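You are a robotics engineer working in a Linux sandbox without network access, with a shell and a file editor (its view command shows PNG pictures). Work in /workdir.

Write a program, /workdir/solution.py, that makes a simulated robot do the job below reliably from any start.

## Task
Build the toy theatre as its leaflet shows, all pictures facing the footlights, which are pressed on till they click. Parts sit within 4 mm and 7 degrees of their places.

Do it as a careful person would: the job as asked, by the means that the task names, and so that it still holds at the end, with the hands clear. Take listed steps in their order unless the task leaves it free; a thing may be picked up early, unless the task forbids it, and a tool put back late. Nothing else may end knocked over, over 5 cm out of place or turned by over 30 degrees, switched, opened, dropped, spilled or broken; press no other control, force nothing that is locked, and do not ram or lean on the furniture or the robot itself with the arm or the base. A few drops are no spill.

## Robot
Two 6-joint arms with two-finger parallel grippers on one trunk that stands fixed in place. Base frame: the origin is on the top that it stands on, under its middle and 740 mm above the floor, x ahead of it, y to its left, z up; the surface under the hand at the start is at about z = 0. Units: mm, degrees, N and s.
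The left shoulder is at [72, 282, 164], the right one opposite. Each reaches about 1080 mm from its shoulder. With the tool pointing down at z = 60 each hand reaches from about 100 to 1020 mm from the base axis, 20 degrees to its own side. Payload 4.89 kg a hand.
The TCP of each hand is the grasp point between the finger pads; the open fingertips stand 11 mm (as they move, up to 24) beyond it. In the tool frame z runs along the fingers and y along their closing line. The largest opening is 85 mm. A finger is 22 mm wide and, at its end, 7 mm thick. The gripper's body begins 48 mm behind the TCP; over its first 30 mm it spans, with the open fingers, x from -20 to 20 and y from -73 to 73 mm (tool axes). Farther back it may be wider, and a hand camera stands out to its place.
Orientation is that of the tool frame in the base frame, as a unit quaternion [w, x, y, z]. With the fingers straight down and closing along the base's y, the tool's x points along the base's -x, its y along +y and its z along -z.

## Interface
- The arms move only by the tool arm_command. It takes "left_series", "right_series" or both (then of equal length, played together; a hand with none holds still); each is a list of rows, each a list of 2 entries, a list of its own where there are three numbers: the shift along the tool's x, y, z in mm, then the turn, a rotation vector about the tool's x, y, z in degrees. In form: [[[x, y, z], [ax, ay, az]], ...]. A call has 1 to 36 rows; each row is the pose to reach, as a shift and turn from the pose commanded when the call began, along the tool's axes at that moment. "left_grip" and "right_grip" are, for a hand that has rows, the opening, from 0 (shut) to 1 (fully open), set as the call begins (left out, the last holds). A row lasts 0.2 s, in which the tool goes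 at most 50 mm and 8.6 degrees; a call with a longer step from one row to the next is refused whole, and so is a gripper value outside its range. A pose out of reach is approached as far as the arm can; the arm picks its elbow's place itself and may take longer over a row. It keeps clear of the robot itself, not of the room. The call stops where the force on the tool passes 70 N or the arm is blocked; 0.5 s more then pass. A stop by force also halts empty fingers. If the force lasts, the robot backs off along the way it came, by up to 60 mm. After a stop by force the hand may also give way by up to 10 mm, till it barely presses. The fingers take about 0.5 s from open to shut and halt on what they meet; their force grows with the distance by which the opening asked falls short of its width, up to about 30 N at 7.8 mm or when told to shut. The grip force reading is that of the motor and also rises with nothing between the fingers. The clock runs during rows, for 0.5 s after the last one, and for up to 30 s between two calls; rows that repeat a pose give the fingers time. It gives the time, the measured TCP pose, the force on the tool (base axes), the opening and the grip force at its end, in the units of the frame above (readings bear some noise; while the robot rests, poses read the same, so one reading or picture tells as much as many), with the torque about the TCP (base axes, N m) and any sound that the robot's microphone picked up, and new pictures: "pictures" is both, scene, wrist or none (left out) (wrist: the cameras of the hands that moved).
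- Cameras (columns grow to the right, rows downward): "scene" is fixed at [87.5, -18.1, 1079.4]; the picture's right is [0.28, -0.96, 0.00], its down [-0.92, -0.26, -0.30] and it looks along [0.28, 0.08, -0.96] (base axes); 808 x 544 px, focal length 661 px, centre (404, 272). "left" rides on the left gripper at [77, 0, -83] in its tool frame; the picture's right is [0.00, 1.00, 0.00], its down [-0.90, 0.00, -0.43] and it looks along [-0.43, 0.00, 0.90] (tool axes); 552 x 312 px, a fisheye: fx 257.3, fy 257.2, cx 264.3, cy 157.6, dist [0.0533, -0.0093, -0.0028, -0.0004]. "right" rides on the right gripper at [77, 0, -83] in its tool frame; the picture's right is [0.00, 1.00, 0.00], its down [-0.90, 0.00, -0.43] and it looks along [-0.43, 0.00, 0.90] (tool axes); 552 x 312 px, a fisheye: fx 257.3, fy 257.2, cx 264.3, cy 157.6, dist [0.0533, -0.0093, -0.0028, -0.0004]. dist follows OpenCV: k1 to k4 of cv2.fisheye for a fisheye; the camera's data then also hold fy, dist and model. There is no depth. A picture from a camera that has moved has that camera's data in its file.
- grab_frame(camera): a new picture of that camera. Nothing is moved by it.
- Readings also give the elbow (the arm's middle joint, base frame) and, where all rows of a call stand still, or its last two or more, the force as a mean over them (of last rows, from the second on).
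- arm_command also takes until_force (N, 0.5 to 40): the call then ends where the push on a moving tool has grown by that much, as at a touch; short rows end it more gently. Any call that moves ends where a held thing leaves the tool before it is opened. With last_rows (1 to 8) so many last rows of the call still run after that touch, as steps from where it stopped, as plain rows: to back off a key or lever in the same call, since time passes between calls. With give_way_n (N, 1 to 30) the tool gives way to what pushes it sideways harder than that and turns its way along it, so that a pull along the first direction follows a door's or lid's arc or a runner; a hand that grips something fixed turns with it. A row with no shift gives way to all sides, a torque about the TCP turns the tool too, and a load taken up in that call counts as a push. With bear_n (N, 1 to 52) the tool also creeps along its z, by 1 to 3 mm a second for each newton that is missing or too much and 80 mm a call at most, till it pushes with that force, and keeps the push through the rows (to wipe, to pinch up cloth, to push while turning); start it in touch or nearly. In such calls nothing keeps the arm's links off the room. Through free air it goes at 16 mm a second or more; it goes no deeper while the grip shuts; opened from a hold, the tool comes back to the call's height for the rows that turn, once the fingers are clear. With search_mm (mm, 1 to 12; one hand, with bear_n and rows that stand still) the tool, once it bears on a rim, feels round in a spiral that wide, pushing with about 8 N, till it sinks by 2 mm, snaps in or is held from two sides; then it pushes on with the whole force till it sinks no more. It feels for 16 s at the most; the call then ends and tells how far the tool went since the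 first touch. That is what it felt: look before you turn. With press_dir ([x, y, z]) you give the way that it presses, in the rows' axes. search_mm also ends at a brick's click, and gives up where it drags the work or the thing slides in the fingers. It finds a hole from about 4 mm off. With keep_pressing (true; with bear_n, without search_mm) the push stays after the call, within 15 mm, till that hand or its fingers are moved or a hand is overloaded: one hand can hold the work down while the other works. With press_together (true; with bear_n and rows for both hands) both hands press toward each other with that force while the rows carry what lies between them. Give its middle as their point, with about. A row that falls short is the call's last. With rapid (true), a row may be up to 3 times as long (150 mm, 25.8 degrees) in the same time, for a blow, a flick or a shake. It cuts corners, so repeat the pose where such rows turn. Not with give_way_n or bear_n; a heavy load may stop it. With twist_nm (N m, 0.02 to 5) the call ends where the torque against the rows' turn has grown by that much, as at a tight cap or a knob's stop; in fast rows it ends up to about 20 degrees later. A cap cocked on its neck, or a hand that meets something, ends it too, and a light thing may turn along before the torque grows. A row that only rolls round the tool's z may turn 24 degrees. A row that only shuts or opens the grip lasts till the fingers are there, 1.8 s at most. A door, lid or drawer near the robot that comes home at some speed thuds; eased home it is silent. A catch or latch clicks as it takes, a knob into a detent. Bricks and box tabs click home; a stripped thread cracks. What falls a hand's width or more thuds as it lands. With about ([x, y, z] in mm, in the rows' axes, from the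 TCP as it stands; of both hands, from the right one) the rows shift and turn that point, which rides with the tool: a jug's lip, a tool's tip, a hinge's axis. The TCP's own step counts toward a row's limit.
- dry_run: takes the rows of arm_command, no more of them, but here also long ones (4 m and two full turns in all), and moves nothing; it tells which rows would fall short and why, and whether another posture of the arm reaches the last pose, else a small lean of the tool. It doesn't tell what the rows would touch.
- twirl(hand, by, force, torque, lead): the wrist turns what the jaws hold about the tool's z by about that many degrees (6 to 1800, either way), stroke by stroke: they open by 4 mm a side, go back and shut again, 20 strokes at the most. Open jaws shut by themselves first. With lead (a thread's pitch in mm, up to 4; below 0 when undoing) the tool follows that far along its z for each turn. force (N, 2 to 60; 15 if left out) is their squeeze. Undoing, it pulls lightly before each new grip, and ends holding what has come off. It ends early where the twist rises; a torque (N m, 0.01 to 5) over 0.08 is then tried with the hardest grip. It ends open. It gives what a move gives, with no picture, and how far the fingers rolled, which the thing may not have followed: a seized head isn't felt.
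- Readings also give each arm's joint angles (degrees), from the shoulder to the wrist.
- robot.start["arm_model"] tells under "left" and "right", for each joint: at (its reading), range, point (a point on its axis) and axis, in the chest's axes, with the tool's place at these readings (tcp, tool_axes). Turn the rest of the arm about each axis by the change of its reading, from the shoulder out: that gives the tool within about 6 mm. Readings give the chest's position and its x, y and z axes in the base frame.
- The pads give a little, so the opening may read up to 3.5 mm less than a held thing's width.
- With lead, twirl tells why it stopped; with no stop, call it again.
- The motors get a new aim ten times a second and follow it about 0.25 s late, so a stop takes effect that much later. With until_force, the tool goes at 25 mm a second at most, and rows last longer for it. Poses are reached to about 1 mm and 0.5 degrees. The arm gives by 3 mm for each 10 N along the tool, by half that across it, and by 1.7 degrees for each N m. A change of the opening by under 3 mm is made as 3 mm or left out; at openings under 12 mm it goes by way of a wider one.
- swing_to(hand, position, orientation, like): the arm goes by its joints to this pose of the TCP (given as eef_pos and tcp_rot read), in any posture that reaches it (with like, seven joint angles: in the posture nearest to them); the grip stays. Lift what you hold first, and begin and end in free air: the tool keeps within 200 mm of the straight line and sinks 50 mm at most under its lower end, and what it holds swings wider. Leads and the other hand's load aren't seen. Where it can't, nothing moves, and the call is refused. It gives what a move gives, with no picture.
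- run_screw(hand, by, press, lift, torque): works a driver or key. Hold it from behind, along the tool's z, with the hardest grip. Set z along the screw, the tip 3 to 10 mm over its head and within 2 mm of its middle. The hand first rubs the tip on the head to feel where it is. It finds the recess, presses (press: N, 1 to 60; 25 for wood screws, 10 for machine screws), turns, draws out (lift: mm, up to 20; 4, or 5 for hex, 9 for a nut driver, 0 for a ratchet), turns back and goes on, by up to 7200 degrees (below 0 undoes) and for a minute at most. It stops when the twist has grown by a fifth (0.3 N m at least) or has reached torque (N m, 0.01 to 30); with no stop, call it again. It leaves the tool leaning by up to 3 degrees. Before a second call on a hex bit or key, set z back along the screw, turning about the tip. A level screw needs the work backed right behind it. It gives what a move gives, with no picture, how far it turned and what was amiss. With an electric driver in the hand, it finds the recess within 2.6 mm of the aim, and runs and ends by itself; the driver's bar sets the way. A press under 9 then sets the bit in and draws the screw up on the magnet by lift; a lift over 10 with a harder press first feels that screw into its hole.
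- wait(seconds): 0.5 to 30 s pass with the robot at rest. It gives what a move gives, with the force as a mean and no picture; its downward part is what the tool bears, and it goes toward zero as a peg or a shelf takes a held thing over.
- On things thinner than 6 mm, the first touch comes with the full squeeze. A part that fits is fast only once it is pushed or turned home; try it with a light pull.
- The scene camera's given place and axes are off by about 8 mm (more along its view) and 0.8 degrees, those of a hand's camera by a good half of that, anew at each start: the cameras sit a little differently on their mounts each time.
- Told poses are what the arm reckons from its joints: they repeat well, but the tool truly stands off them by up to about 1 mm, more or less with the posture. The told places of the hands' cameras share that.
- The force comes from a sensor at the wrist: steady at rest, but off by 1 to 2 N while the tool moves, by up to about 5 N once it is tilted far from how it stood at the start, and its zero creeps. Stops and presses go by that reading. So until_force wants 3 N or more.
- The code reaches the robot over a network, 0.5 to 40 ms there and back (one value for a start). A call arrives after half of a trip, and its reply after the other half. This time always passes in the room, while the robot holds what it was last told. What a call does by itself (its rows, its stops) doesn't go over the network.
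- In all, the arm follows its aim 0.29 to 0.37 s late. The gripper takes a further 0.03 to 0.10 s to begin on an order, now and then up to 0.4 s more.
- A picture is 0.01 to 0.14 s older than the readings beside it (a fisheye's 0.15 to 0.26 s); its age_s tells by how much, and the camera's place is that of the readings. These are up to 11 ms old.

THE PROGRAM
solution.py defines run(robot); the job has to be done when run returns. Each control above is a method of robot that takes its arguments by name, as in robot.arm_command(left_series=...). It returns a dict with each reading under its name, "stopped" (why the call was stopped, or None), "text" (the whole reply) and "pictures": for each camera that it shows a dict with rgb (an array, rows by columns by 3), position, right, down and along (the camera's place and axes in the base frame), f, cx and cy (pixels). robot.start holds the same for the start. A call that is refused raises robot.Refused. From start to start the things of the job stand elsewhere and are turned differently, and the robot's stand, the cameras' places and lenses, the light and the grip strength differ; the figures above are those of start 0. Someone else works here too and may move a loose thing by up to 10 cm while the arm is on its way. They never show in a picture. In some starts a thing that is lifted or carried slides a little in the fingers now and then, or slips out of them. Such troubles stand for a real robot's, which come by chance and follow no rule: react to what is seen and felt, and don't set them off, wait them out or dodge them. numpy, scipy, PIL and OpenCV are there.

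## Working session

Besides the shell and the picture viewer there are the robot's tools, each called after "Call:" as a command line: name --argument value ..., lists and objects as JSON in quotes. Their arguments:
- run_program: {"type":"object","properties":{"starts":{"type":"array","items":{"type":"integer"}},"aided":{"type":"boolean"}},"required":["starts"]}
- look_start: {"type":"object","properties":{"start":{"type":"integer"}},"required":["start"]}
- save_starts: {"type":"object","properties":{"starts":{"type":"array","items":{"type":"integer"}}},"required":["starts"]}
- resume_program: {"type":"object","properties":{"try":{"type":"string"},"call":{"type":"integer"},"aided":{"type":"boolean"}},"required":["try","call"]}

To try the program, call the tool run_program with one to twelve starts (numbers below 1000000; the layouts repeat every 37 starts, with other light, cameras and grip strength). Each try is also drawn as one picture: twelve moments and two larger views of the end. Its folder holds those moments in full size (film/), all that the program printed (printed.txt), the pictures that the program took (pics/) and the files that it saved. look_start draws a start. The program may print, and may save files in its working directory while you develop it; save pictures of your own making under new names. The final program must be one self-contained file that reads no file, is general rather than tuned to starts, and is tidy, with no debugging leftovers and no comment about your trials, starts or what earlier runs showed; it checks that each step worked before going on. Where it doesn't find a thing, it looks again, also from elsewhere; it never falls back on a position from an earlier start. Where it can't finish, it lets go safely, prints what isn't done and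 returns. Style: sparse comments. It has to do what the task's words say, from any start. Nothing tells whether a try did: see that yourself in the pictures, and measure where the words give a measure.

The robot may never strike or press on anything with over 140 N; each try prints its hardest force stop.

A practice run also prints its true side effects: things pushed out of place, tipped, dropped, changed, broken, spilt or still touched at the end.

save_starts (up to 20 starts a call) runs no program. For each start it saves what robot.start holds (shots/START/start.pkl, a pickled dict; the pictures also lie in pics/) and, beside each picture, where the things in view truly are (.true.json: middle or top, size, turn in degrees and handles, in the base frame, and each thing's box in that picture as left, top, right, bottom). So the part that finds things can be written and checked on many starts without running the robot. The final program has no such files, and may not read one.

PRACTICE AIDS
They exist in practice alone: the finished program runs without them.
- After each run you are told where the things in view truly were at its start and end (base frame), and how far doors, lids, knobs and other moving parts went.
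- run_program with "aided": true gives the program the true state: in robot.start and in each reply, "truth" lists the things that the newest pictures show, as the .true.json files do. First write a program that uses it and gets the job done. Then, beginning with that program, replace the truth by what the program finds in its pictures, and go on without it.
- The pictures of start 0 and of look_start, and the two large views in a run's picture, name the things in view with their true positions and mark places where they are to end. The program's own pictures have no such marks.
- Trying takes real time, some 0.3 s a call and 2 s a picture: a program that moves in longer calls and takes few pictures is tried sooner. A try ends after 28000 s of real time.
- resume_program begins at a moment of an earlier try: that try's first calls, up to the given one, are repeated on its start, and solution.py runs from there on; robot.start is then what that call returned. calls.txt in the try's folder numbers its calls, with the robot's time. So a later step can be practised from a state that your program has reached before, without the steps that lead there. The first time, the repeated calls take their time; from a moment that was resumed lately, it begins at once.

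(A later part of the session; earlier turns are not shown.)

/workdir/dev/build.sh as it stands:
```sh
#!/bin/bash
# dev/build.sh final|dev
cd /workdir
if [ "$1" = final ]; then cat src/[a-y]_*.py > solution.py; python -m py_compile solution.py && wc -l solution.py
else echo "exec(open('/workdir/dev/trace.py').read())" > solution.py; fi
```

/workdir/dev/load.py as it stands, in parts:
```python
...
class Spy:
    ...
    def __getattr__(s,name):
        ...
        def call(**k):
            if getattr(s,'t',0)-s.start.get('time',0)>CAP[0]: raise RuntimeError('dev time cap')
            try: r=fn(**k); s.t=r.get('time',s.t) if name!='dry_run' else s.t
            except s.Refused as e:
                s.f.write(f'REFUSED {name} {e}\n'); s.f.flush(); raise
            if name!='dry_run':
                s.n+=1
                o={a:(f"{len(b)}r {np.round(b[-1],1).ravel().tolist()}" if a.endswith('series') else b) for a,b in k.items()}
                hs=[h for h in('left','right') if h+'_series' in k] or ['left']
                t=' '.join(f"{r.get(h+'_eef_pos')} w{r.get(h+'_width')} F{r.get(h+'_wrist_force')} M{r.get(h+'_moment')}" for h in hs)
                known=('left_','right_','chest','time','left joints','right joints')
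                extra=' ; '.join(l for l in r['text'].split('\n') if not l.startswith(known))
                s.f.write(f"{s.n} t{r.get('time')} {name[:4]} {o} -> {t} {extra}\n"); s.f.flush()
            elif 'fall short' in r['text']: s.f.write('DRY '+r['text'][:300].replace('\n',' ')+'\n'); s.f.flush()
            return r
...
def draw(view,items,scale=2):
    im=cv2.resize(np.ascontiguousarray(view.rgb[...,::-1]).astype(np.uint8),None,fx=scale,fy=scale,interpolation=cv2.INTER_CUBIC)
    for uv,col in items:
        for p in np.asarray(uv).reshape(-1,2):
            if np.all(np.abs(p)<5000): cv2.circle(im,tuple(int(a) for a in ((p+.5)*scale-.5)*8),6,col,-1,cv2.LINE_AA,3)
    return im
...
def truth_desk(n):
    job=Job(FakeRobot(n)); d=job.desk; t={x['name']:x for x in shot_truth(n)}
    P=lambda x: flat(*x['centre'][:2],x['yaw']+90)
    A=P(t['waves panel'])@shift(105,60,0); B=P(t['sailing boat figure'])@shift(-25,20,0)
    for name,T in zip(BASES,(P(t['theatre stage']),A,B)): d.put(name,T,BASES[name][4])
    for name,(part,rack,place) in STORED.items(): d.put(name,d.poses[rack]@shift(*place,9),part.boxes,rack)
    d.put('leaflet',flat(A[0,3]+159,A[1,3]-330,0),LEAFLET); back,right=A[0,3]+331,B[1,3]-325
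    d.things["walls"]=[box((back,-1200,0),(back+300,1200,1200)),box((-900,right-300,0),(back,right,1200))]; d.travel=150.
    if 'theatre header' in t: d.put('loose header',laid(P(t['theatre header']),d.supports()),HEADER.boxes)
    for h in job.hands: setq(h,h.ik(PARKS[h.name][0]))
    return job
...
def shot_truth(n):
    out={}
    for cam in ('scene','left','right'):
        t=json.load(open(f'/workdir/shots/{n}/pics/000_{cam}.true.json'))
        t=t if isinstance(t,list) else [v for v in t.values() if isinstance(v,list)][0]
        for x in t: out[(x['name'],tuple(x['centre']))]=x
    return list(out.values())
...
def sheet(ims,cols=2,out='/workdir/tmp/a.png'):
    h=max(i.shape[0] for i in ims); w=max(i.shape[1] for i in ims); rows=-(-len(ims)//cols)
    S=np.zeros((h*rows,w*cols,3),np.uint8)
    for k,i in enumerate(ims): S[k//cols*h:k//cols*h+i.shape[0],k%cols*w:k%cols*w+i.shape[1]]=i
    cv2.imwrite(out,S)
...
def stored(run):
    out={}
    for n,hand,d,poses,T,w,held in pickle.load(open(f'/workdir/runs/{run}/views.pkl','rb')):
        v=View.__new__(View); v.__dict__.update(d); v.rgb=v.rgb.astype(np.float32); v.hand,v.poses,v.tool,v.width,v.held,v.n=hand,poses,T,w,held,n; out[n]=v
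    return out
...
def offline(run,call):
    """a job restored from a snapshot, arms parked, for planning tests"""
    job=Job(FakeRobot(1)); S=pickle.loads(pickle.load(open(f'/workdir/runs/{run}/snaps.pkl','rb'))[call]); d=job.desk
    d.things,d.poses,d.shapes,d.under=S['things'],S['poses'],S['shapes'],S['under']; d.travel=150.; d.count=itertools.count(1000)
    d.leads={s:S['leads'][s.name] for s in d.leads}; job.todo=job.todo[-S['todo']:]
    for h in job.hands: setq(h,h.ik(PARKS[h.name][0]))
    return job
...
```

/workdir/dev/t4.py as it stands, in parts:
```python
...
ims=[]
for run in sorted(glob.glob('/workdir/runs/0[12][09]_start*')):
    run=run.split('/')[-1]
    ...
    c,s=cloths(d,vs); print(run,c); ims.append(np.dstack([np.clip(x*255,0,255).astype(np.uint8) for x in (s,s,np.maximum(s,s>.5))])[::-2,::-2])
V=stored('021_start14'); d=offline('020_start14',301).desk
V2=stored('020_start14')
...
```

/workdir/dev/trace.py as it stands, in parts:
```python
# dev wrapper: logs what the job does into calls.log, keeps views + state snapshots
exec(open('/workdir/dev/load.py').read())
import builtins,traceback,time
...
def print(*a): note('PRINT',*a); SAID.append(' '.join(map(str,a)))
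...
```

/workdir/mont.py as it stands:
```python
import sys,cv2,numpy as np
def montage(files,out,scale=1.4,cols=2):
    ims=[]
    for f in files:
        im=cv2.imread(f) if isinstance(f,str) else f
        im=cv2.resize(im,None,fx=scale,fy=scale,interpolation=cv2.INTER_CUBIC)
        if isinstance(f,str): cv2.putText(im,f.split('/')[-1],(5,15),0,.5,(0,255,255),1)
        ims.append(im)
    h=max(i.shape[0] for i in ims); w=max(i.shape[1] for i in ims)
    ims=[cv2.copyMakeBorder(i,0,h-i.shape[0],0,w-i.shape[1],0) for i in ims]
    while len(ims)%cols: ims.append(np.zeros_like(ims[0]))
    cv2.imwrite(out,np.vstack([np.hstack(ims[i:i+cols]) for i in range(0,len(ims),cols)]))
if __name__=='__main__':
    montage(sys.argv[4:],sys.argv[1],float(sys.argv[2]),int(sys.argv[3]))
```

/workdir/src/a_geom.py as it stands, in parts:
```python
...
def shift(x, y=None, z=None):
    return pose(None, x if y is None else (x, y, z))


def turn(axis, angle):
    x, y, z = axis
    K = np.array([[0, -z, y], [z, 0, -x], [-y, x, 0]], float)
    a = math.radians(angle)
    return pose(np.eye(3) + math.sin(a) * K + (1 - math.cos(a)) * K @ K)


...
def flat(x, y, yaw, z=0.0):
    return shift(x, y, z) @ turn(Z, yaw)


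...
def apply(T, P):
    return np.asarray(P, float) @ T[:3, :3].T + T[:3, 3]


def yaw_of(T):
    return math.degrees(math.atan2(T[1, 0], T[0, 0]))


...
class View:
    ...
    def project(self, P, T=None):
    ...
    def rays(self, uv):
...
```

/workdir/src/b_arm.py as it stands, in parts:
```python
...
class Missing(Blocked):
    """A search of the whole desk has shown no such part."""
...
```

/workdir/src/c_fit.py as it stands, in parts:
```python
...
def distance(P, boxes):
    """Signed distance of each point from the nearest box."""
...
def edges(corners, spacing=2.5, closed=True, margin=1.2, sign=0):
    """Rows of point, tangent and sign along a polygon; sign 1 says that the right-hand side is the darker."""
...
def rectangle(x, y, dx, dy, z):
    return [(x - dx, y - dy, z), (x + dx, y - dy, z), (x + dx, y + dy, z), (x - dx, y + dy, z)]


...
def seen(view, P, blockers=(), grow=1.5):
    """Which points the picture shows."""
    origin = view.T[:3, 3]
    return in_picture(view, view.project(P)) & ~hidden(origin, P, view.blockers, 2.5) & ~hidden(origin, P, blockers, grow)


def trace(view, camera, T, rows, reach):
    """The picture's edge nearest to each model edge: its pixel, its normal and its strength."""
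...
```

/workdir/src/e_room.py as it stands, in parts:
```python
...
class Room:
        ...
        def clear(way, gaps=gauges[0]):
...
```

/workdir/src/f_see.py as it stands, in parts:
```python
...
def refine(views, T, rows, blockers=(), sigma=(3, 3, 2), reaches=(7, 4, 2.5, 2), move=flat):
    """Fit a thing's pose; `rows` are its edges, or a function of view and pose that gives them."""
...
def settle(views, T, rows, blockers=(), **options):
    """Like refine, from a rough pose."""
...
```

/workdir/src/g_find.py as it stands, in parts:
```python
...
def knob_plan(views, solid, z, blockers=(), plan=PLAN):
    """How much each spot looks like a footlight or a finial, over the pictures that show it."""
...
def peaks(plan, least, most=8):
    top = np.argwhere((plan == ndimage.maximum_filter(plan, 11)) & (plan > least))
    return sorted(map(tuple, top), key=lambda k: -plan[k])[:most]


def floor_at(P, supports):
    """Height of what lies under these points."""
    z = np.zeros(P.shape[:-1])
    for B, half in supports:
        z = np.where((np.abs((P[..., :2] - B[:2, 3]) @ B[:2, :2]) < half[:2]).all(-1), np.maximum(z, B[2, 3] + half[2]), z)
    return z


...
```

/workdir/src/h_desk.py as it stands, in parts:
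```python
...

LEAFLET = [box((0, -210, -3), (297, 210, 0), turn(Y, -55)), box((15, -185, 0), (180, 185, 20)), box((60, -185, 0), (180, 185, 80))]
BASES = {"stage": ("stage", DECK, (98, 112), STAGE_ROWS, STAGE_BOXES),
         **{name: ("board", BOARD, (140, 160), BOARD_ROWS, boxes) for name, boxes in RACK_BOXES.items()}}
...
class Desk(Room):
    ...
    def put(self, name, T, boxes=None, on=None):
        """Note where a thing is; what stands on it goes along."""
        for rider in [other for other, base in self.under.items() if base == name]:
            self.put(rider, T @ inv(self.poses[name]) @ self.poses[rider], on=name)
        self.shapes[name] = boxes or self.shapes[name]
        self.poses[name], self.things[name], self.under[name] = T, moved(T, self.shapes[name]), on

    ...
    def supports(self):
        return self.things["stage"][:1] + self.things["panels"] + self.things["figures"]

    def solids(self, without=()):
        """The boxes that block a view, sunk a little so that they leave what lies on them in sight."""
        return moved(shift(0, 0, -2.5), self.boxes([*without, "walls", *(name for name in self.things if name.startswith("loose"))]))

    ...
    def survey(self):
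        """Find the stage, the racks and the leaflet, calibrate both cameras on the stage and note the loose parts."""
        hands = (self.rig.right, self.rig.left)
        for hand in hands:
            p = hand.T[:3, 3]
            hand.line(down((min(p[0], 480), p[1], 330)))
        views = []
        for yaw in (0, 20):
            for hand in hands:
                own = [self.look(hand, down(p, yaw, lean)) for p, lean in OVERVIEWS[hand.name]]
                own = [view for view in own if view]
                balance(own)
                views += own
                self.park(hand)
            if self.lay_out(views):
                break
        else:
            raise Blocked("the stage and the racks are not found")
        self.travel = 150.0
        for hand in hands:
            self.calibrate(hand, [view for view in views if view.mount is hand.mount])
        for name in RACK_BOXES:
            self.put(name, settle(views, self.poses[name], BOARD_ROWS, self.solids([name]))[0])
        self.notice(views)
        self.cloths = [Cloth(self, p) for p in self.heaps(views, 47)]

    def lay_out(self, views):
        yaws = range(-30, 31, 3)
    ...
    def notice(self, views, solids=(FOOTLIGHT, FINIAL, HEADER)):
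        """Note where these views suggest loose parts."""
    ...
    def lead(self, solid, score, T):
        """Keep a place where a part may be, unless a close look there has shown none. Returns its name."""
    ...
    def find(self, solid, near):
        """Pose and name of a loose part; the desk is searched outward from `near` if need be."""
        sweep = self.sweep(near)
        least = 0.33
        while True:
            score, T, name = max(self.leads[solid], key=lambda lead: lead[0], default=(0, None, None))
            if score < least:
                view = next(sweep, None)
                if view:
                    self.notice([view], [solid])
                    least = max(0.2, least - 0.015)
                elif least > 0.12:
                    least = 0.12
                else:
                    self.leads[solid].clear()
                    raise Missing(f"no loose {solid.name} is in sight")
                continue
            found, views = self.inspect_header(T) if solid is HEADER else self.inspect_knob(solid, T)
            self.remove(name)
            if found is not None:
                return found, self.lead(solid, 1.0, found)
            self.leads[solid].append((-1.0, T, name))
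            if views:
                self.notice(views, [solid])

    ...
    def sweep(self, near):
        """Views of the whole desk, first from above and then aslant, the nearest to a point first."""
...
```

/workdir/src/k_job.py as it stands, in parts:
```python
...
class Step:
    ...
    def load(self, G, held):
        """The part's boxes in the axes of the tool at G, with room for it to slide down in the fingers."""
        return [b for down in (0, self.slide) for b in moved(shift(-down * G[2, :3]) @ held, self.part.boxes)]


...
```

View /workdir/runs/024_start14/film.png

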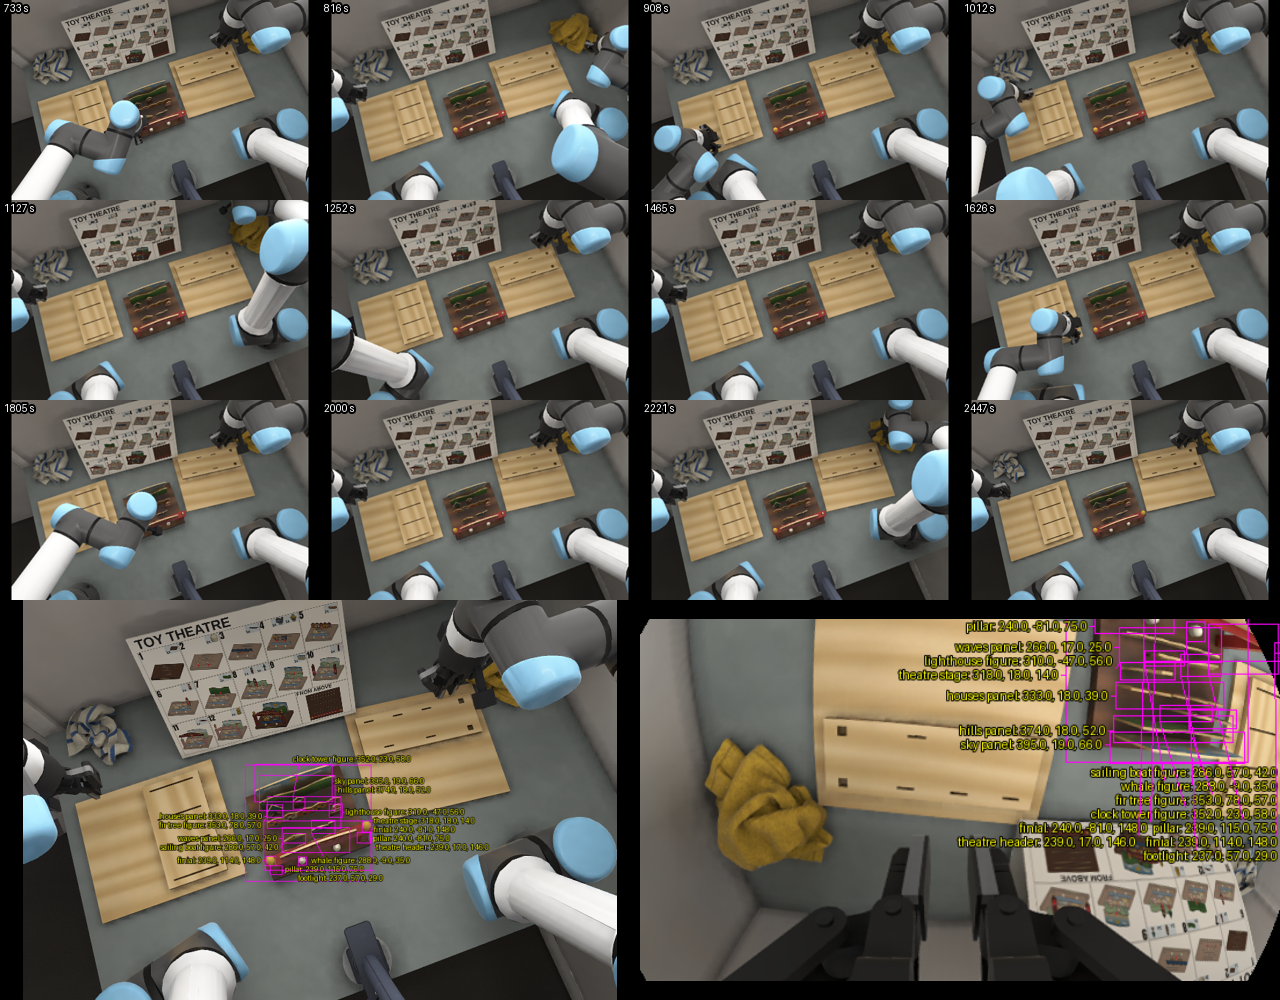

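```bash
cd /workdir && sed -n 543,562p runs/024_start14/calls.log | cut -c1-200; cat > dev/t6.py <<'E'
exec(open('/workdir/dev/load.py').read())
V=stored('024_start14'); d=offline('020_start14',301).desk
print(fmt(d.poses['leaflet']) if 0 else d.poses['leaflet'].round(1), d.things['walls'][0][0][:3,3])
ns=[n for n in V if 219<=n<=224]; print(ns)
rows=edges(apply(d.poses['leaflet']@turn(Y,-55),rectangle(148.5,0,148.5,210,0)),6)
sheet([draw(V[n],[(V[n].project(rows[:,:3]),(0,0,255))],1) for n in ns],2)
E
rm -f tmp/a.png; python dev/t6.py
```

```text
218 t1676.2 arm_ {'left_series': '14r [-2.2, 2.0, 0.4, 14.9, 0.0, 88.7]', 'pictures': 'wrist'} -> [392.2, 374.2, 86.8] w26.0 F[-0.3, 1.6, -1.6] M[-0.23, -0.05, 0.03] 
# fit_knob 2v finial [392.  372.   24.5] => [T(406.8,354.0,16.9|y-157.5 t88) 0.26 0.01]
# coverage 2v finial => [[0.03 0.19]
 [0.   0.  ]]
# leads fo:(612,444)0.46,(560,240)0.32,(78,498)0.24,(612,392)0.16,(650,266)0.14,(604,348)0.14 fi:(456,-370)0.12,(464,-128)-1.00,(404,-536)-1.00,(406,-592)-1.00,(564,-470)-1.00,(600,-488)-1.00,(482,-40
219 t1682.8 arm_ {'left_series': '18r [-101.1, 93.8, 2.8, -14.8, 0.0, -88.8]', 'pictures': 'wrist'} -> [486.3, 274.0, 100.4] w26.0 F[-0.6, 1.2, -1.1] M[-0.14, -0.12, 0.01] 
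220 t1686.4 arm_ {'left_series': '14r [-2.0, 2.1, 0.3, 14.9, 0.0, 88.8]', 'pictures': 'wrist'} -> [487.9, 276.1, 100.2] w26.0 F[-0.6, 1.6, -1.7] M[-0.22, -0.11, 0.01] 
# fit_knob 2v finial [488.  274.   38.5] => [T(491.1,259.2,31.0|y90.2 t88) 0.21 0.00]
# coverage 2v finial => [[0.13 0.03]
 [0.03 0.01]]
# leads fo:(612,444)0.46,(560,240)0.32,(78,498)0.24,(612,392)0.16,(650,266)0.14,(604,348)0.14 fi:(456,-370)0.12,(464,-128)-1.00,(404,-536)-1.00,(406,-592)-1.00,(564,-470)-1.00,(600,-488)-1.00,(482,-40
221 t1692.5 arm_ {'left_series': '18r [-237.0, 53.9, 62.9, -14.8, 0.0, -88.8]', 'pictures': 'wrist'} -> [540.1, 30.6, 133.3] w28.0 F[-1.8, 2.3, 0.9] M[-0.09, -0.17, 0.0] stops so far: 1, the hardest a
# PRINT finial 2: the left hand was stopped on its way: stopped in row 17 (left hand): the force on the tool passed its limit at 70 N (the readings are from after the stop); the commanded pose is now 
# > back_off
222 t1695.0 arm_ {'left_series': '3r [-7.4, 0.3, -44.4, 0.0, 0.0, 0.0]', 'until_force': 12} -> [540.2, 30.6, 178.1] w31.2 F[-0.4, 1.2, -1.5] M[-0.13, -0.1, -0.02] stops so far: 1, the hardest at 70 N
223 t1697.5 arm_ {'left_series': '5r [14.8, 1.3, 99.8, 0.0, -0.1, -0.3]', 'pictures': 'wrist'} -> [540.8, 31.7, 81.4] w29.2 F[-7.4, 2.7, 10.5] M[0.09, -0.1, 0.1] stops so far: 1, the hardest at 70 N
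224 t1701.2 arm_ {'left_series': '14r [-2.1, 2.1, 0.4, 14.9, 0.0, 88.8]', 'pictures': 'wrist'} -> [544.3, 34.1, 77.5] w30.0 F[-0.5, 1.7, -1.5] M[-0.24, -0.11, 0.02] stops so far: 1, the hardest at 70 
# fit_knob 2v finial [544.   32.   15.5] => [T(576.1,43.6,6.7|y-179.7 t83) 0.45 0.13]
# coverage 2v finial => [[0.06 0.  ]
 [0.02 0.  ]]
[[  1.   0.   0. 557.]
 [  0.   1.   0.   1.]
 [  0.   0.   1.   0.]
 [  0.   0.   0.   1.]] [879.   0. 600.]
[219, 220, 223, 224]
```

View /workdir/tmp/a.png

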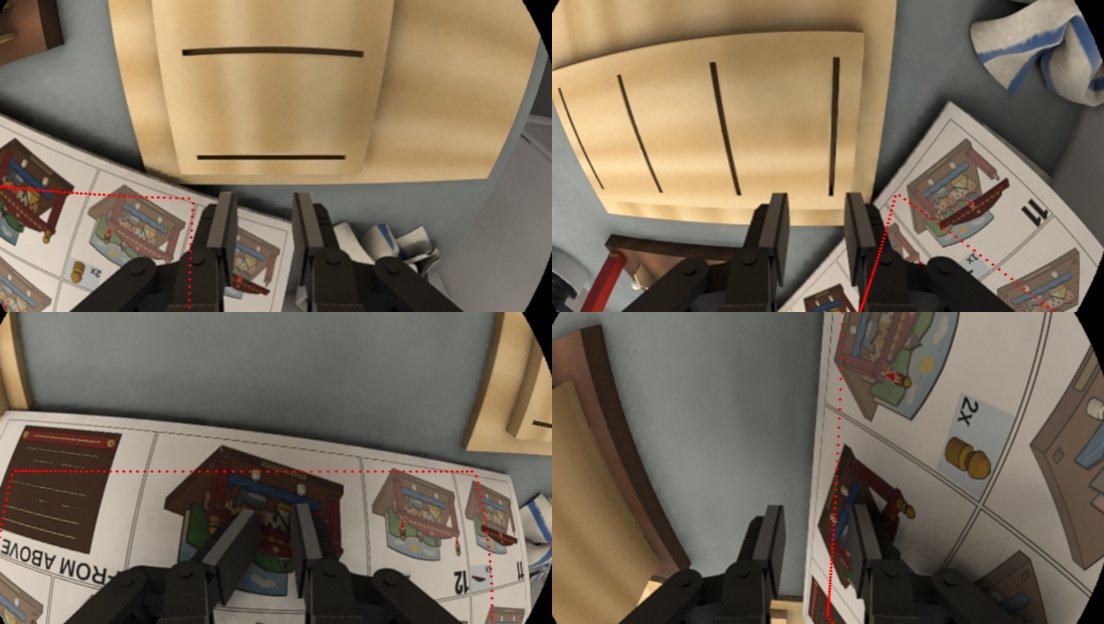

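```bash
cd /workdir && cat > dev/t6.py <<'E'
exec(open('/workdir/dev/load.py').read())
V=stored('024_start14'); d=offline('020_start14',301).desk
def tri(pairs):
    A=np.zeros((3,3)); b=np.zeros(3)
    for v,uv in pairs:
        r=v.rays(np.array(uv,float)); M=np.eye(3)-np.outer(r,r); A+=M; b+=M@v.T[:3,3]
    return np.linalg.solve(A,b).round(1)
print(tri([(V[219],(293,216)),(V[220],(398,101))]))
W=stored('020_start14'); ns=[sorted(W)[k] for k in (1,2,6)]+[307,314,313]
rows=edges(apply(d.poses['leaflet']@turn(Y,-55),rectangle(148.5,0,148.5,210,0)),6)
sheet([draw(W[n],[(W[n].project(rows[:,:3]),(0,0,255))],1) for n in ns],2)
E
rm -f tmp/a.png; python dev/t6.py; python -c "
exec(open('dev/load.py').read())
print([x for x in shot_truth(14) if 'leaf' in x['name']], {x['name'] for x in shot_truth(14)})"
```

```text
[5.819e+02 2.997e+02 1.000e-01]
[] {'fir tree figure', 'houses panel', 'lighthouse figure', 'whale figure', 'theatre stage', 'theatre header', 'sky panel', 'footlight', 'clock tower figure', 'finial', 'hills panel', 'pillar', 'waves panel', 'sailing boat figure'}
```

View /workdir/tmp/a.png

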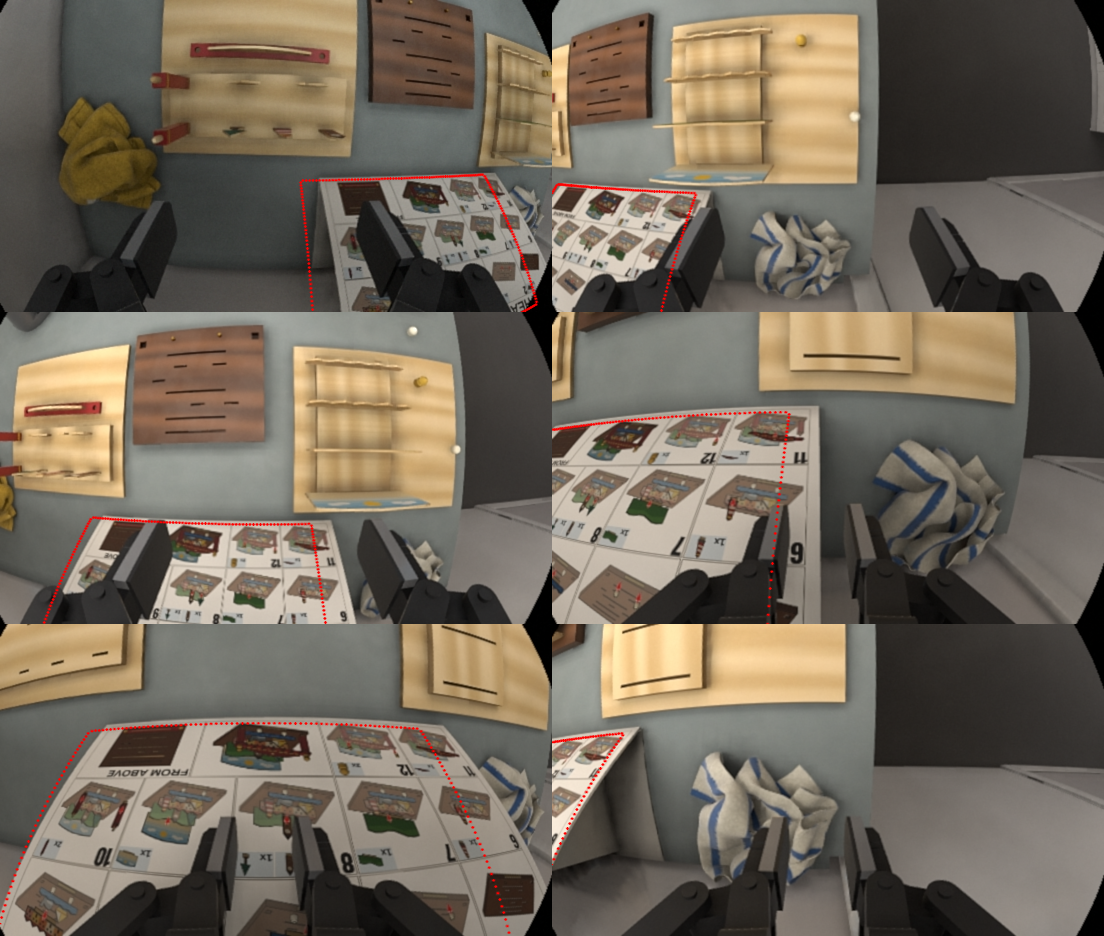

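```bash
cd /workdir && cat > dev/t6.py <<'E'
exec(open('/workdir/dev/load.py').read())
V=stored('024_start14'); d=offline('020_start14',301).desk
L=d.poses['leaflet']@shift(-4,35,0)
rows=edges(apply(L@turn(Y,-55),rectangle(148.5,0,148.5,210,0)),8)
low=apply(L,[(0,y,0) for y in range(-210,211,20)])
ns=[n for n in V if n<220 and seen(V[n],low).sum()>7]; print(len(ns),ns)
ims=[]
for n in ns[::max(1,len(ns)//20)][:24]:
    im=draw(V[n],[(V[n].project(rows[:,:3]),(0,0,255))],1); im=cv2.resize(im,None,fx=.6,fy=.6,interpolation=cv2.INTER_AREA); cv2.putText(im,str(n),(5,20),0,.7,(0,255,0),2); ims.append(im)
sheet(ims,4)
E
rm -f tmp/a.png; python dev/t6.py
```

```text
44 [2, 3, 6, 8, 10, 13, 15, 33, 34, 35, 38, 47, 48, 56, 58, 67, 76, 78, 79, 84, 86, 88, 89, 102, 112, 124, 131, 138, 143, 160, 174, 180, 183, 184, 195, 200, 201, 205, 208, 211, 212, 215, 217, 219]
```

View /workdir/tmp/a.png

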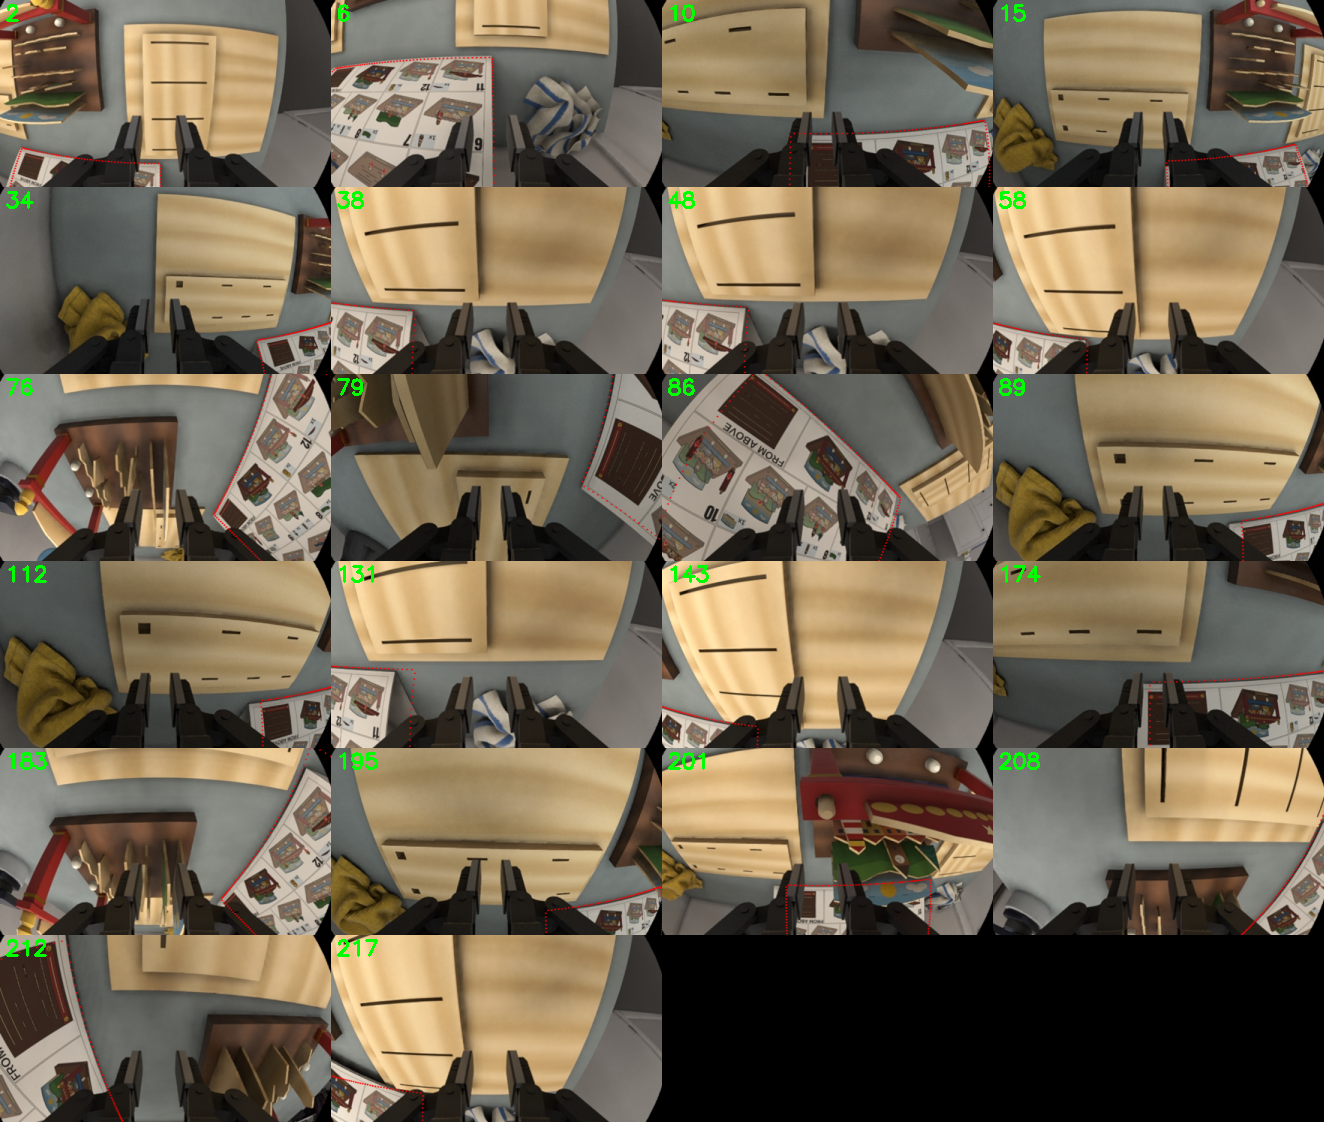

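```bash
cd /workdir && cat > dev/t6.py <<'E'
exec(open('/workdir/dev/load.py').read())
import time
ROWS=edges(apply(turn(Y,-55),rectangle(148.5,0,148.5,210,0)),5.0,sign=1)
for run in sorted(glob.glob('/workdir/runs/0[12][09]_start*')):
    run=run.split('/')[-1]
    try: V=stored(run); call=min(pickle.load(open(f'/workdir/runs/{run}/snaps.pkl','rb')))
    except Exception as e: continue
    vs=[V[n] for n in sorted(V)[:7]]; d=offline(run,call).desk; L=d.poses['leaflet']; A=d.poses['panels']; t=time.time()
    S=d.solids(['leaflet'])
    r=[refine(vs,L@shift(0,y,0),ROWS,S,(10,10,3),(10,7,4,2.5)) for y in range(-60,61,12)]
    T,sh=max(r,key=lambda f:f[1])
    print(run,(L[:2,3]-A[:2,3]).round(),round(yaw_of(L)),'->',(T[:2,3]-A[:2,3]).round(),round(yaw_of(T),1),round(sh,2),[round(f[1],2) for f in r],round(time.time()-t,1))
E
OMP_NUM_THREADS=1 python dev/t6.py
```

```text
019_start17 [ 153. -334.] 0 -> [ 157. -291.] 0.1 0.87 [0.59, 0.6, 0.61, 0.62, 0.66, 0.7, 0.74, 0.83, 0.85, 0.83, 0.87] 0.4
019_start24 [ 156. -330.] 0 -> [ 157. -302.] 0.0 0.86 [0.55, 0.61, 0.62, 0.66, 0.66, 0.72, 0.8, 0.85, 0.86, 0.81, 0.8] 0.4
019_start26 [ 157. -337.] 0 -> [ 157. -301.] 0.2 0.84 [0.58, 0.57, 0.57, 0.59, 0.61, 0.67, 0.69, 0.81, 0.84, 0.84, 0.69] 0.4
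019_start4 [ 156. -334.] 0 -> [ 156. -319.] -0.1 0.87 [0.67, 0.69, 0.75, 0.74, 0.76, 0.8, 0.87, 0.86, 0.85, 0.77, 0.75] 0.4
019_start5 [ 150. -340.] 0 -> [ 156. -302.] 0.0 0.74 [0.56, 0.53, 0.57, 0.55, 0.57, 0.59, 0.64, 0.72, 0.74, 0.68, 0.66] 0.4
019_start6 [ 162. -339.] 0 -> [ 157. -302.] 0.1 0.81 [0.58, 0.52, 0.57, 0.59, 0.62, 0.66, 0.69, 0.78, 0.81, 0.81, 0.8] 0.4
019_start7 [ 156. -334.] 0 -> [ 157. -290.] 0.1 0.86 [0.61, 0.57, 0.6, 0.61, 0.63, 0.67, 0.7, 0.86, 0.86, 0.86, 0.86] 0.4
020_start10 [ 161. -326.] 0 -> [ 157. -303.] 0.1 0.86 [0.56, 0.6, 0.61, 0.62, 0.67, 0.72, 0.85, 0.86, 0.86, 0.86, 0.79] 0.4
020_start11 [ 156. -342.] 0 -> [ 158. -299.] 0.2 0.87 [0.62, 0.64, 0.6, 0.64, 0.64, 0.66, 0.72, 0.81, 0.87, 0.87, 0.85] 0.4
020_start12 [ 153. -322.] 0 -> [ 157. -302.] 0.0 0.81 [0.55, 0.59, 0.59, 0.63, 0.66, 0.73, 0.8, 0.81, 0.81, 0.71, 0.75] 0.4
020_start14 [ 162. -338.] 0 -> [ 157. -303.] 0.3 0.8 [0.6, 0.55, 0.58, 0.61, 0.62, 0.68, 0.71, 0.8, 0.8, 0.8, 0.68] 0.4
020_start16 [ 157. -322.] 0 -> [ 157. -302.] 0.1 0.81 [0.57, 0.58, 0.57, 0.62, 0.68, 0.75, 0.8, 0.79, 0.81, 0.73, 0.77] 0.4
020_start19 [ 157. -327.] 0 -> [ 157. -302.] 0.0 0.85 [0.57, 0.61, 0.61, 0.65, 0.7, 0.73, 0.85, 0.85, 0.84, 0.79, 0.82] 0.4
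020_start20 [ 153. -325.] 0 -> [ 157. -302.] 0.0 0.85 [0.58, 0.59, 0.6, 0.64, 0.69, 0.7, 0.83, 0.84, 0.85, 0.84, 0.76] 0.4
020_start22 [ 154. -326.] 0 -> [ 156. -289.] -0.0 0.85 [0.55, 0.61, 0.6, 0.64, 0.69, 0.72, 0.81, 0.85, 0.85, 0.85, 0.84] 0.4
020_start3 [ 157. -338.] 0 -> [ 157. -291.] 0.1 0.86 [0.62, 0.59, 0.62, 0.62, 0.66, 0.7, 0.74, 0.85, 0.85, 0.84, 0.86] 0.4
020_start8 [ 156. -313.] 0 -> [ 157. -291.] -0.1 0.86 [0.61, 0.61, 0.65, 0.67, 0.73, 0.74, 0.84, 0.84, 0.86, 0.85, 0.81] 0.4
```

```bash
cd /workdir && cat > dev/t6.py <<'E'
exec(open('/workdir/dev/load.py').read())
ims=[]
for run in ('020_start14','020_start22'):
    V=stored(run); call=min(pickle.load(open(f'/workdir/runs/{run}/snaps.pkl','rb')))
    vs=[V[n] for n in sorted(V)[:7]]; d=offline(run,call).desk; A=d.poses['panels']; S=d.solids(['leaflet'])
    L=flat(A[0,3]+157,A[1,3]-297,0)
    for name,e in (('left',[(0,210,0),(297,210,0)]),('right',[(297,-210,0),(0,-210,0)])):
        rows=edges(apply(turn(Y,-55),e),4,closed=False)
        print(run,name,[(round((inv(L)@T)[1,3],1),round(s,2)) for T,s in (refine(vs,L@shift(0,y,0),rows,S,(5,),(3,2),lambda y:shift(0,y,0)) for y in range(-15,16,5))])
    for v in (vs[1],vs[6],vs[2]):
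        rows=edges(apply(L@turn(Y,-55),rectangle(148.5,0,148.5,210,0)),8)
        ims.append(draw(v,[(v.project(rows[:,:3]),(0,0,255))],2)[280:])
sheet(ims[:3],1)
E
rm -f tmp/a.png; OMP_NUM_THREADS=1 python dev/t6.py
```

```text
020_start14 left [(np.float64(-15.2), 0.58), (np.float64(-10.5), 0.56), (np.float64(-3.9), 0.62), (np.float64(-1.9), 0.54), (np.float64(3.9), 0.26), (np.float64(10.1), 0.12), (np.float64(14.2), 0.13)]
020_start14 right [(np.float64(-14.4), 0.53), (np.float64(-7.7), 0.55), (np.float64(-6.1), 0.64), (np.float64(-0.0), 0.44), (np.float64(4.7), 0.51), (np.float64(8.8), 0.04), (np.float64(15.2), 0.31)]
020_start22 left [(np.float64(-15.7), 0.44), (np.float64(-10.6), 0.62), (np.float64(-4.8), 0.66), (np.float64(-2.7), 0.4), (np.float64(6.0), 0.5), (np.float64(10.2), 0.57), (np.float64(12.5), 0.64)]
020_start22 right [(np.float64(-15.0), 0.6), (np.float64(-12.3), 0.45), (np.float64(-3.6), 0.55), (np.float64(-2.0), 0.51), (np.float64(6.1), 0.5), (np.float64(9.7), 0.52), (np.float64(15.6), 0.3)]
```

View /workdir/tmp/a.png

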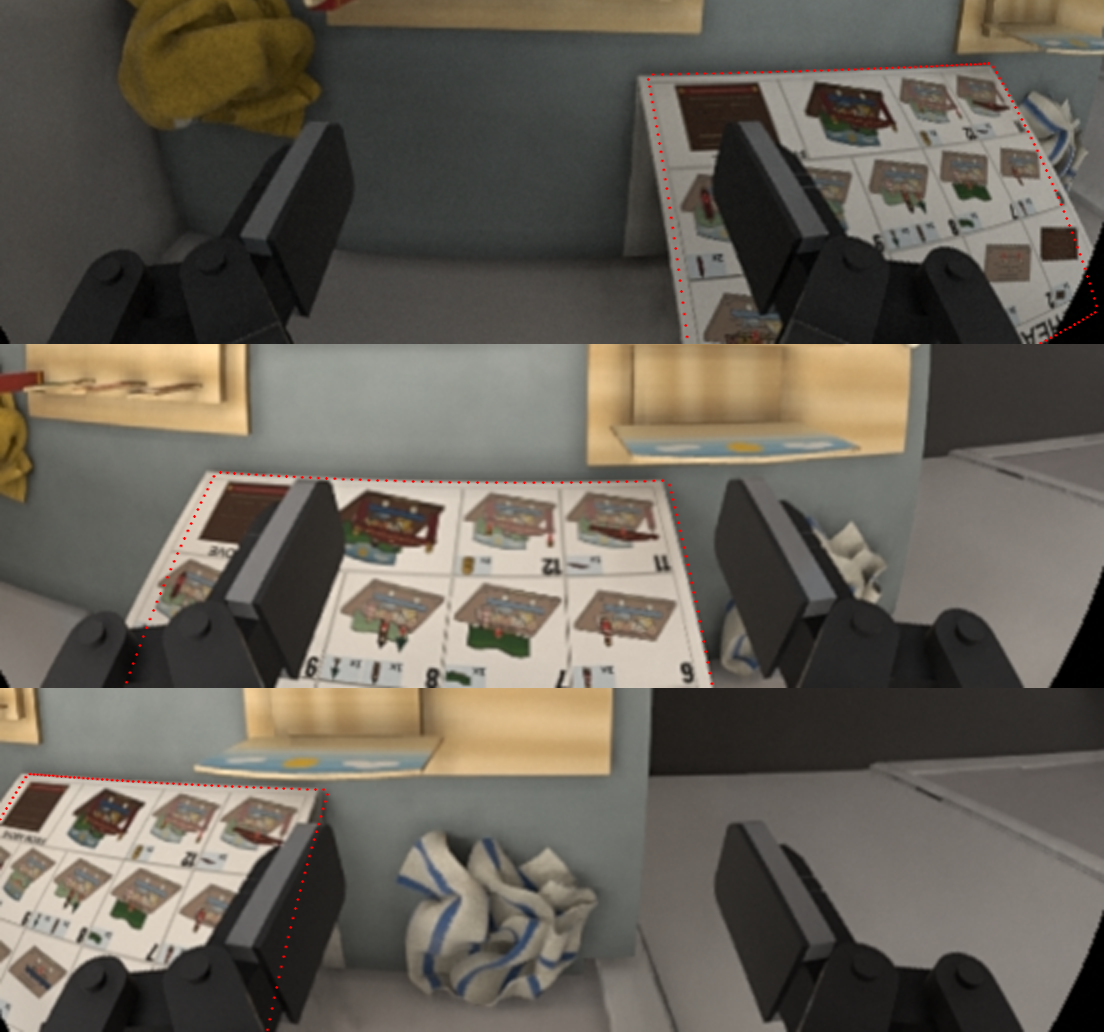

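```bash
cd /workdir && cat > dev/t7.py <<'E'
exec(open('/workdir/dev/load.py').read())
V=stored('024_start14'); d=offline('020_start14',301).desk
floor = floor_at(PLAN, d.supports())
known = d.solids(BASES) + d.things["walls"] + d.things["stage"][1:]
P = np.dstack([PLAN, floor + 6]).reshape(-1, 3)
free = np.minimum(distance(P, known), distance(P, d.things["leaflet"]) - 6).reshape(floor.shape)
sw=[n for n in V if n<80 and V[n].T[2,3]>200]+[373]
for solid in (FINIAL,FOOTLIGHT):
    z=floor + solid.height / 2 + 1
    for n in sw:
        plan=knob_plan([V[n]],solid,z,d.solids())*(free>8)
        print(solid.name[:2],n,' '.join(f"({PLAN[k][0]:.0f},{PLAN[k][1]:.0f}){plan[k]:.2f}" for k in peaks(plan,.2,4)),end=' | ')
    plan=knob_plan([V[n] for n in sw[:-1]],solid,z,d.solids())*(free>8)
    print('\nALL',' '.join(f"({PLAN[k][0]:.0f},{PLAN[k][1]:.0f}){plan[k]:.2f}" for k in peaks(plan,.08,8)))
E
OMP_NUM_THREADS=1 python dev/t7.py; grep -h "^# leads" runs/020_start*/calls.log | awk 'NR<400' | python -c "
import sys
for i,l in enumerate(sys.stdin):
    if '1.00' not in l and '1.10' not in l: print(l[8:200].strip())" | head -12
```

```text
fi 1  | fi 2 (464,-128)0.22 | fi 3  | fi 4  | fi 5  | fi 6  | fi 7  | fi 8  | fi 13  | fi 15  | fi 16 (404,-536)0.58 | fi 33 (580,-588)0.33 | fi 34  | fi 35 (592,-584)0.33 | fi 37 (486,356)0.28 (284,354)0.24 | fi 47 (494,350)0.21 | fi 53 (538,578)0.31 (364,360)0.30 (414,360)0.28 | fi 63  | fi 65 (480,362)0.33 (420,576)0.24 | fi 76 (420,-126)0.23 | fi 373 (686,362)0.60 | 
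ALL (404,-536)0.26 (584,-590)0.20 (488,354)0.15 (510,-568)0.13 (538,578)0.11 (562,-472)0.11
fo 1  | fo 2 (564,236)0.25 | fo 3  | fo 4  | fo 5 (608,438)0.41 | fo 6 (564,238)0.43 (612,442)0.32 (598,354)0.30 (690,490)0.27 | fo 7  | fo 8 (614,448)0.37 (556,228)0.36 (596,346)0.30 (610,388)0.25 | fo 13 (554,238)0.35 (564,258)0.31 (594,358)0.23 (600,380)0.21 | fo 15 (590,-462)0.34 (268,122)0.33 (620,-502)0.31 (344,152)0.30 | fo 16 (270,122)0.42 (300,120)0.38 (282,150)0.34 (324,146)0.28 | fo 33  | fo 34  | fo 35  | fo 37 (600,340)0.41 (90,504)0.32 (602,446)0.32 (318,202)0.23 | fo 47 (598,344)0.37 (552,236)0.29 | fo 53 (608,456)0.47 (92,508)0.27 (614,326)0.27 (648,480)0.23 | fo 63 (602,436)0.39 (306,140)0.30 (610,314)0.29 (296,128)0.25 | fo 65 (596,342)0.36 (658,318)0.30 (488,332)0.30 (80,510)0.27 | fo 76 (224,74)0.30 | fo 373 (560,226)0.39 (374,350)0.25 | 
ALL (612,446)0.41 (594,344)0.31 (556,234)0.27 (90,506)0.22 (270,122)0.18 (648,480)0.15 (688,492)0.15 (590,-462)0.15
fo:(414,496)0.62,(84,214)0.58,(612,446)0.39,(84,500)0.33,(560,240)0.28,(614,392)0.19,(676,328)0.19 fi:(216,362)0.83,(484,128)0.78,(408,-356)0.15,(446,-114)0.15,(464,-358)0.14,(478,-358)0.14 he
fo:(180,406)0.62,(84,222)0.59,(614,446)0.39,(558,240)0.33,(88,500)0.32,(674,328)0.20,(596,348)0.18 fi:(422,484)0.69,(122,180)0.68,(448,-374)0.14 he:(251,-243)0.60
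fo:(208,288)0.61,(154,230)0.56,(614,444)0.43,(84,500)0.33,(674,330)0.25,(596,348)0.20,(576,244)0.19 fi:(182,440)0.82,(264,270)0.75,(408,-354)0.14,(480,-112)0.12 he:(311,-383)0.55
fo:(198,410)0.64,(422,492)0.60,(612,444)0.46,(560,240)0.32,(78,498)0.24,(612,392)0.16,(650,266)0.14 fi:(306,408)0.75,(456,-370)0.12 he:(343,-275)0.54
fo:(612,444)0.46,(560,240)0.32,(78,498)0.24,(612,392)0.16,(650,266)0.14,(604,348)0.14 fi:(456,-370)0.12 he:
fo:(612,444)0.46,(560,240)0.32,(78,498)0.24,(612,392)0.16,(650,266)0.14,(604,348)0.14 fi:(456,-370)0.12,(464,-126)0.23,(486,246)0.12 he:
fo:(612,444)0.46,(560,240)0.32,(78,498)0.24,(612,392)0.16,(650,266)0.14,(604,348)0.14 fi:(456,-370)0.12,(464,-126)0.23,(486,246)0.12 he:
fo:(612,444)0.46,(560,240)0.32,(78,498)0.24,(612,392)0.16,(650,266)0.14,(604,348)0.14 fi:(456,-370)0.12,(464,-126)0.23,(486,246)0.12,(266,228)0.14 he:
fo:(612,444)0.46,(560,240)0.32,(78,498)0.24,(612,392)0.16,(650,266)0.14,(604,348)0.14 fi:(456,-370)0.12,(464,-126)0.23,(486,246)0.12,(266,228)0.14 he:
fo:(612,444)0.46,(560,240)0.32,(78,498)0.24,(612,392)0.16,(650,266)0.14,(604,348)0.14 fi:(456,-370)0.12,(464,-126)0.23,(486,246)0.12,(266,228)0.14 he:
fo:(612,444)0.46,(560,240)0.32,(78,498)0.24,(612,392)0.16,(650,266)0.14,(604,348)0.14 fi:(456,-370)0.12,(464,-126)0.23,(486,246)0.12,(266,228)0.14,(364,-282)0.14,(264,312)0.14,(218,-2)0.13 he:
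fo:(612,444)0.46,(560,240)0.32,(78,498)0.24,(612,392)0.16,(650,266)0.14,(604,348)0.14 fi:(456,-370)0.12,(486,246)0.12,(266,228)0.14,(364,-282)0.14,(264,312)0.14,(218,-2)0.13,(218,30)0.12 he:Traceback (most recent call last):
  File "<string>", line 4, in <module>
    if '1.00' not in l and '1.10' not in l: print(l[8:200].strip())
                                            ~~~~~^^^^^^^^^^^^^^^^^^
BrokenPipeError: [Errno 32] Broken pipe
```

```bash
cd /workdir && cat > dev/sub.py <<'E'
def sub(f,*pairs):
    s=open(f).read()
    for a,b in zip(pairs[::2],pairs[1::2]):
        assert s.count(a)==1,(f,a,s.count(a))
        s=s.replace(a,b)
    open(f,'w').write(s)
E
python - <<'E'
exec(open('dev/sub.py').read())
sub('src/h_desk.py',
'''LEAFLET = [box((0, -210, -3), (297, 210, 0), turn(Y, -55)), box((15, -185, 0), (180, 185, 20)), box((60, -185, 0), (180, 185, 80))]
''','''LEAFLET = [box((0, -220, -3), (297, 220, 0), turn(Y, -55)), box((15, -215, 0), (180, 215, 20)), box((60, -215, 0), (180, 215, 80))]
LEAFLET_ROWS = edges(apply(turn(Y, -55), rectangle(148.5, 0, 148.5, 212, 0)), 5.0, sign=1)
''',
'''        for name in RACK_BOXES:
            self.put(name, settle(views, self.poses[name], BOARD_ROWS, self.solids([name]))[0])
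''','''        for name in RACK_BOXES:
            self.put(name, settle(views, self.poses[name], BOARD_ROWS, self.solids([name]))[0])
        fits = [refine(views, self.poses["leaflet"] @ shift(0, y, 0), LEAFLET_ROWS, self.solids(["leaflet"]), (10, 10, 3), (10, 7, 4, 2.5))
                for y in range(-60, 61, 12)]
        self.put("leaflet", max(fits, key=lambda fit: fit[1])[0])
''',
'''        sweep = self.sweep(near)
        least = 0.33
        while True:
            score, T, name = max(self.leads[solid], key=lambda lead: lead[0], default=(0, None, None))
            if score < least:
                view = next(sweep, None)
                if view:
                    self.notice([view], [solid])
                    least = max(0.2, least - 0.015)
                elif least > 0.12:
                    least = 0.12
                else:
                    self.leads[solid].clear()
                    raise Missing(f"no loose {solid.name} is in sight")
                continue
''','''        sweep, doubtful = self.sweep(near), 6
        while True:
            score, T, name = max(self.leads[solid], key=lambda lead: lead[0], default=(0, None, None))
            if score < 0.33:
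                view = next(sweep, None)
                if view:
                    self.notice([view], [solid])
                    continue
                if score <= 0 or not doubtful:
                    self.leads[solid].clear()
                    raise Missing(f"no loose {solid.name} is in sight")
                doubtful -= 1
''',
'''            if views:
                self.notice(views, [solid])''','''            if views and score > 0.5:
                self.notice(views, [solid])''')
sub('dev/load.py',"flat(A[0,3]+159,A[1,3]-330,0)","flat(A[0,3]+157,A[1,3]-298,0)")
sub('dev/trace.py',"""                extra""" if 0 else "SAID=[]","SAID=[]")
sub('dev/load.py',"known=('left_',","known=('stops so far','left_',")
E
dev/build.sh dev; OMP_NUM_THREADS=1 python dev/plan.py 2>&1 | cut -c1-200
```

```text
0 (8s) 
1 (6s) 
2 (7s) hdr180:r/8 | hdr0:r/8
3 (6s) 
4 (7s) hdr180:r/10 | hdr0:r/10
5 (6s) hdr180:r/12 | hdr0:r/12
6 (6s) 
7 (6s) hdr180:r/12 | hdr0:r/12
8 (6s) 
9 (6s) 
10 (6s) hdr180:r/12 | hdr0:r/12
11 (6s) 
12 (6s) 
13 (6s) 
14 (6s) 
15 (7s) 
16 (6s) 
17 (6s) hdr180:r/9 | hdr0:r/9
18 (7s) waves:l-90/12 | relay | pillar 1:l-90/0 | hdr180:r/12 | hdr0:r/12 | finial 1:l-90
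19 (6s) hdr180:r/12 | hdr0:r/12
20 (6s) hdr180:r/12 | hdr0:r/12
21 (6s) 
22 (6s) 
23 (6s) hdr180:r/8 | hdr0:r/8
24 (7s) hdr180:r/8 | hdr0:r/8
25 (6s) 
26 (6s) hdr180:r/12 | hdr0:r/12
27 (7s) hdr180:r/8 | hdr0:r/8
28 (6s) hdr180:r/12 | hdr0:r/12
29 (9s) waves:l-90/12 | relay | pillar 1:l-90/0 | hdr180:r/12 | hdr0:r/12
30 (6s) hdr180:r/12 | hdr0:r/12
31 (6s) 
32 (6s) 
33 (5s) 
34 (6s) 
35 (5s) 
36 (8s) hdr180:r/12 | hdr0:r/12
```

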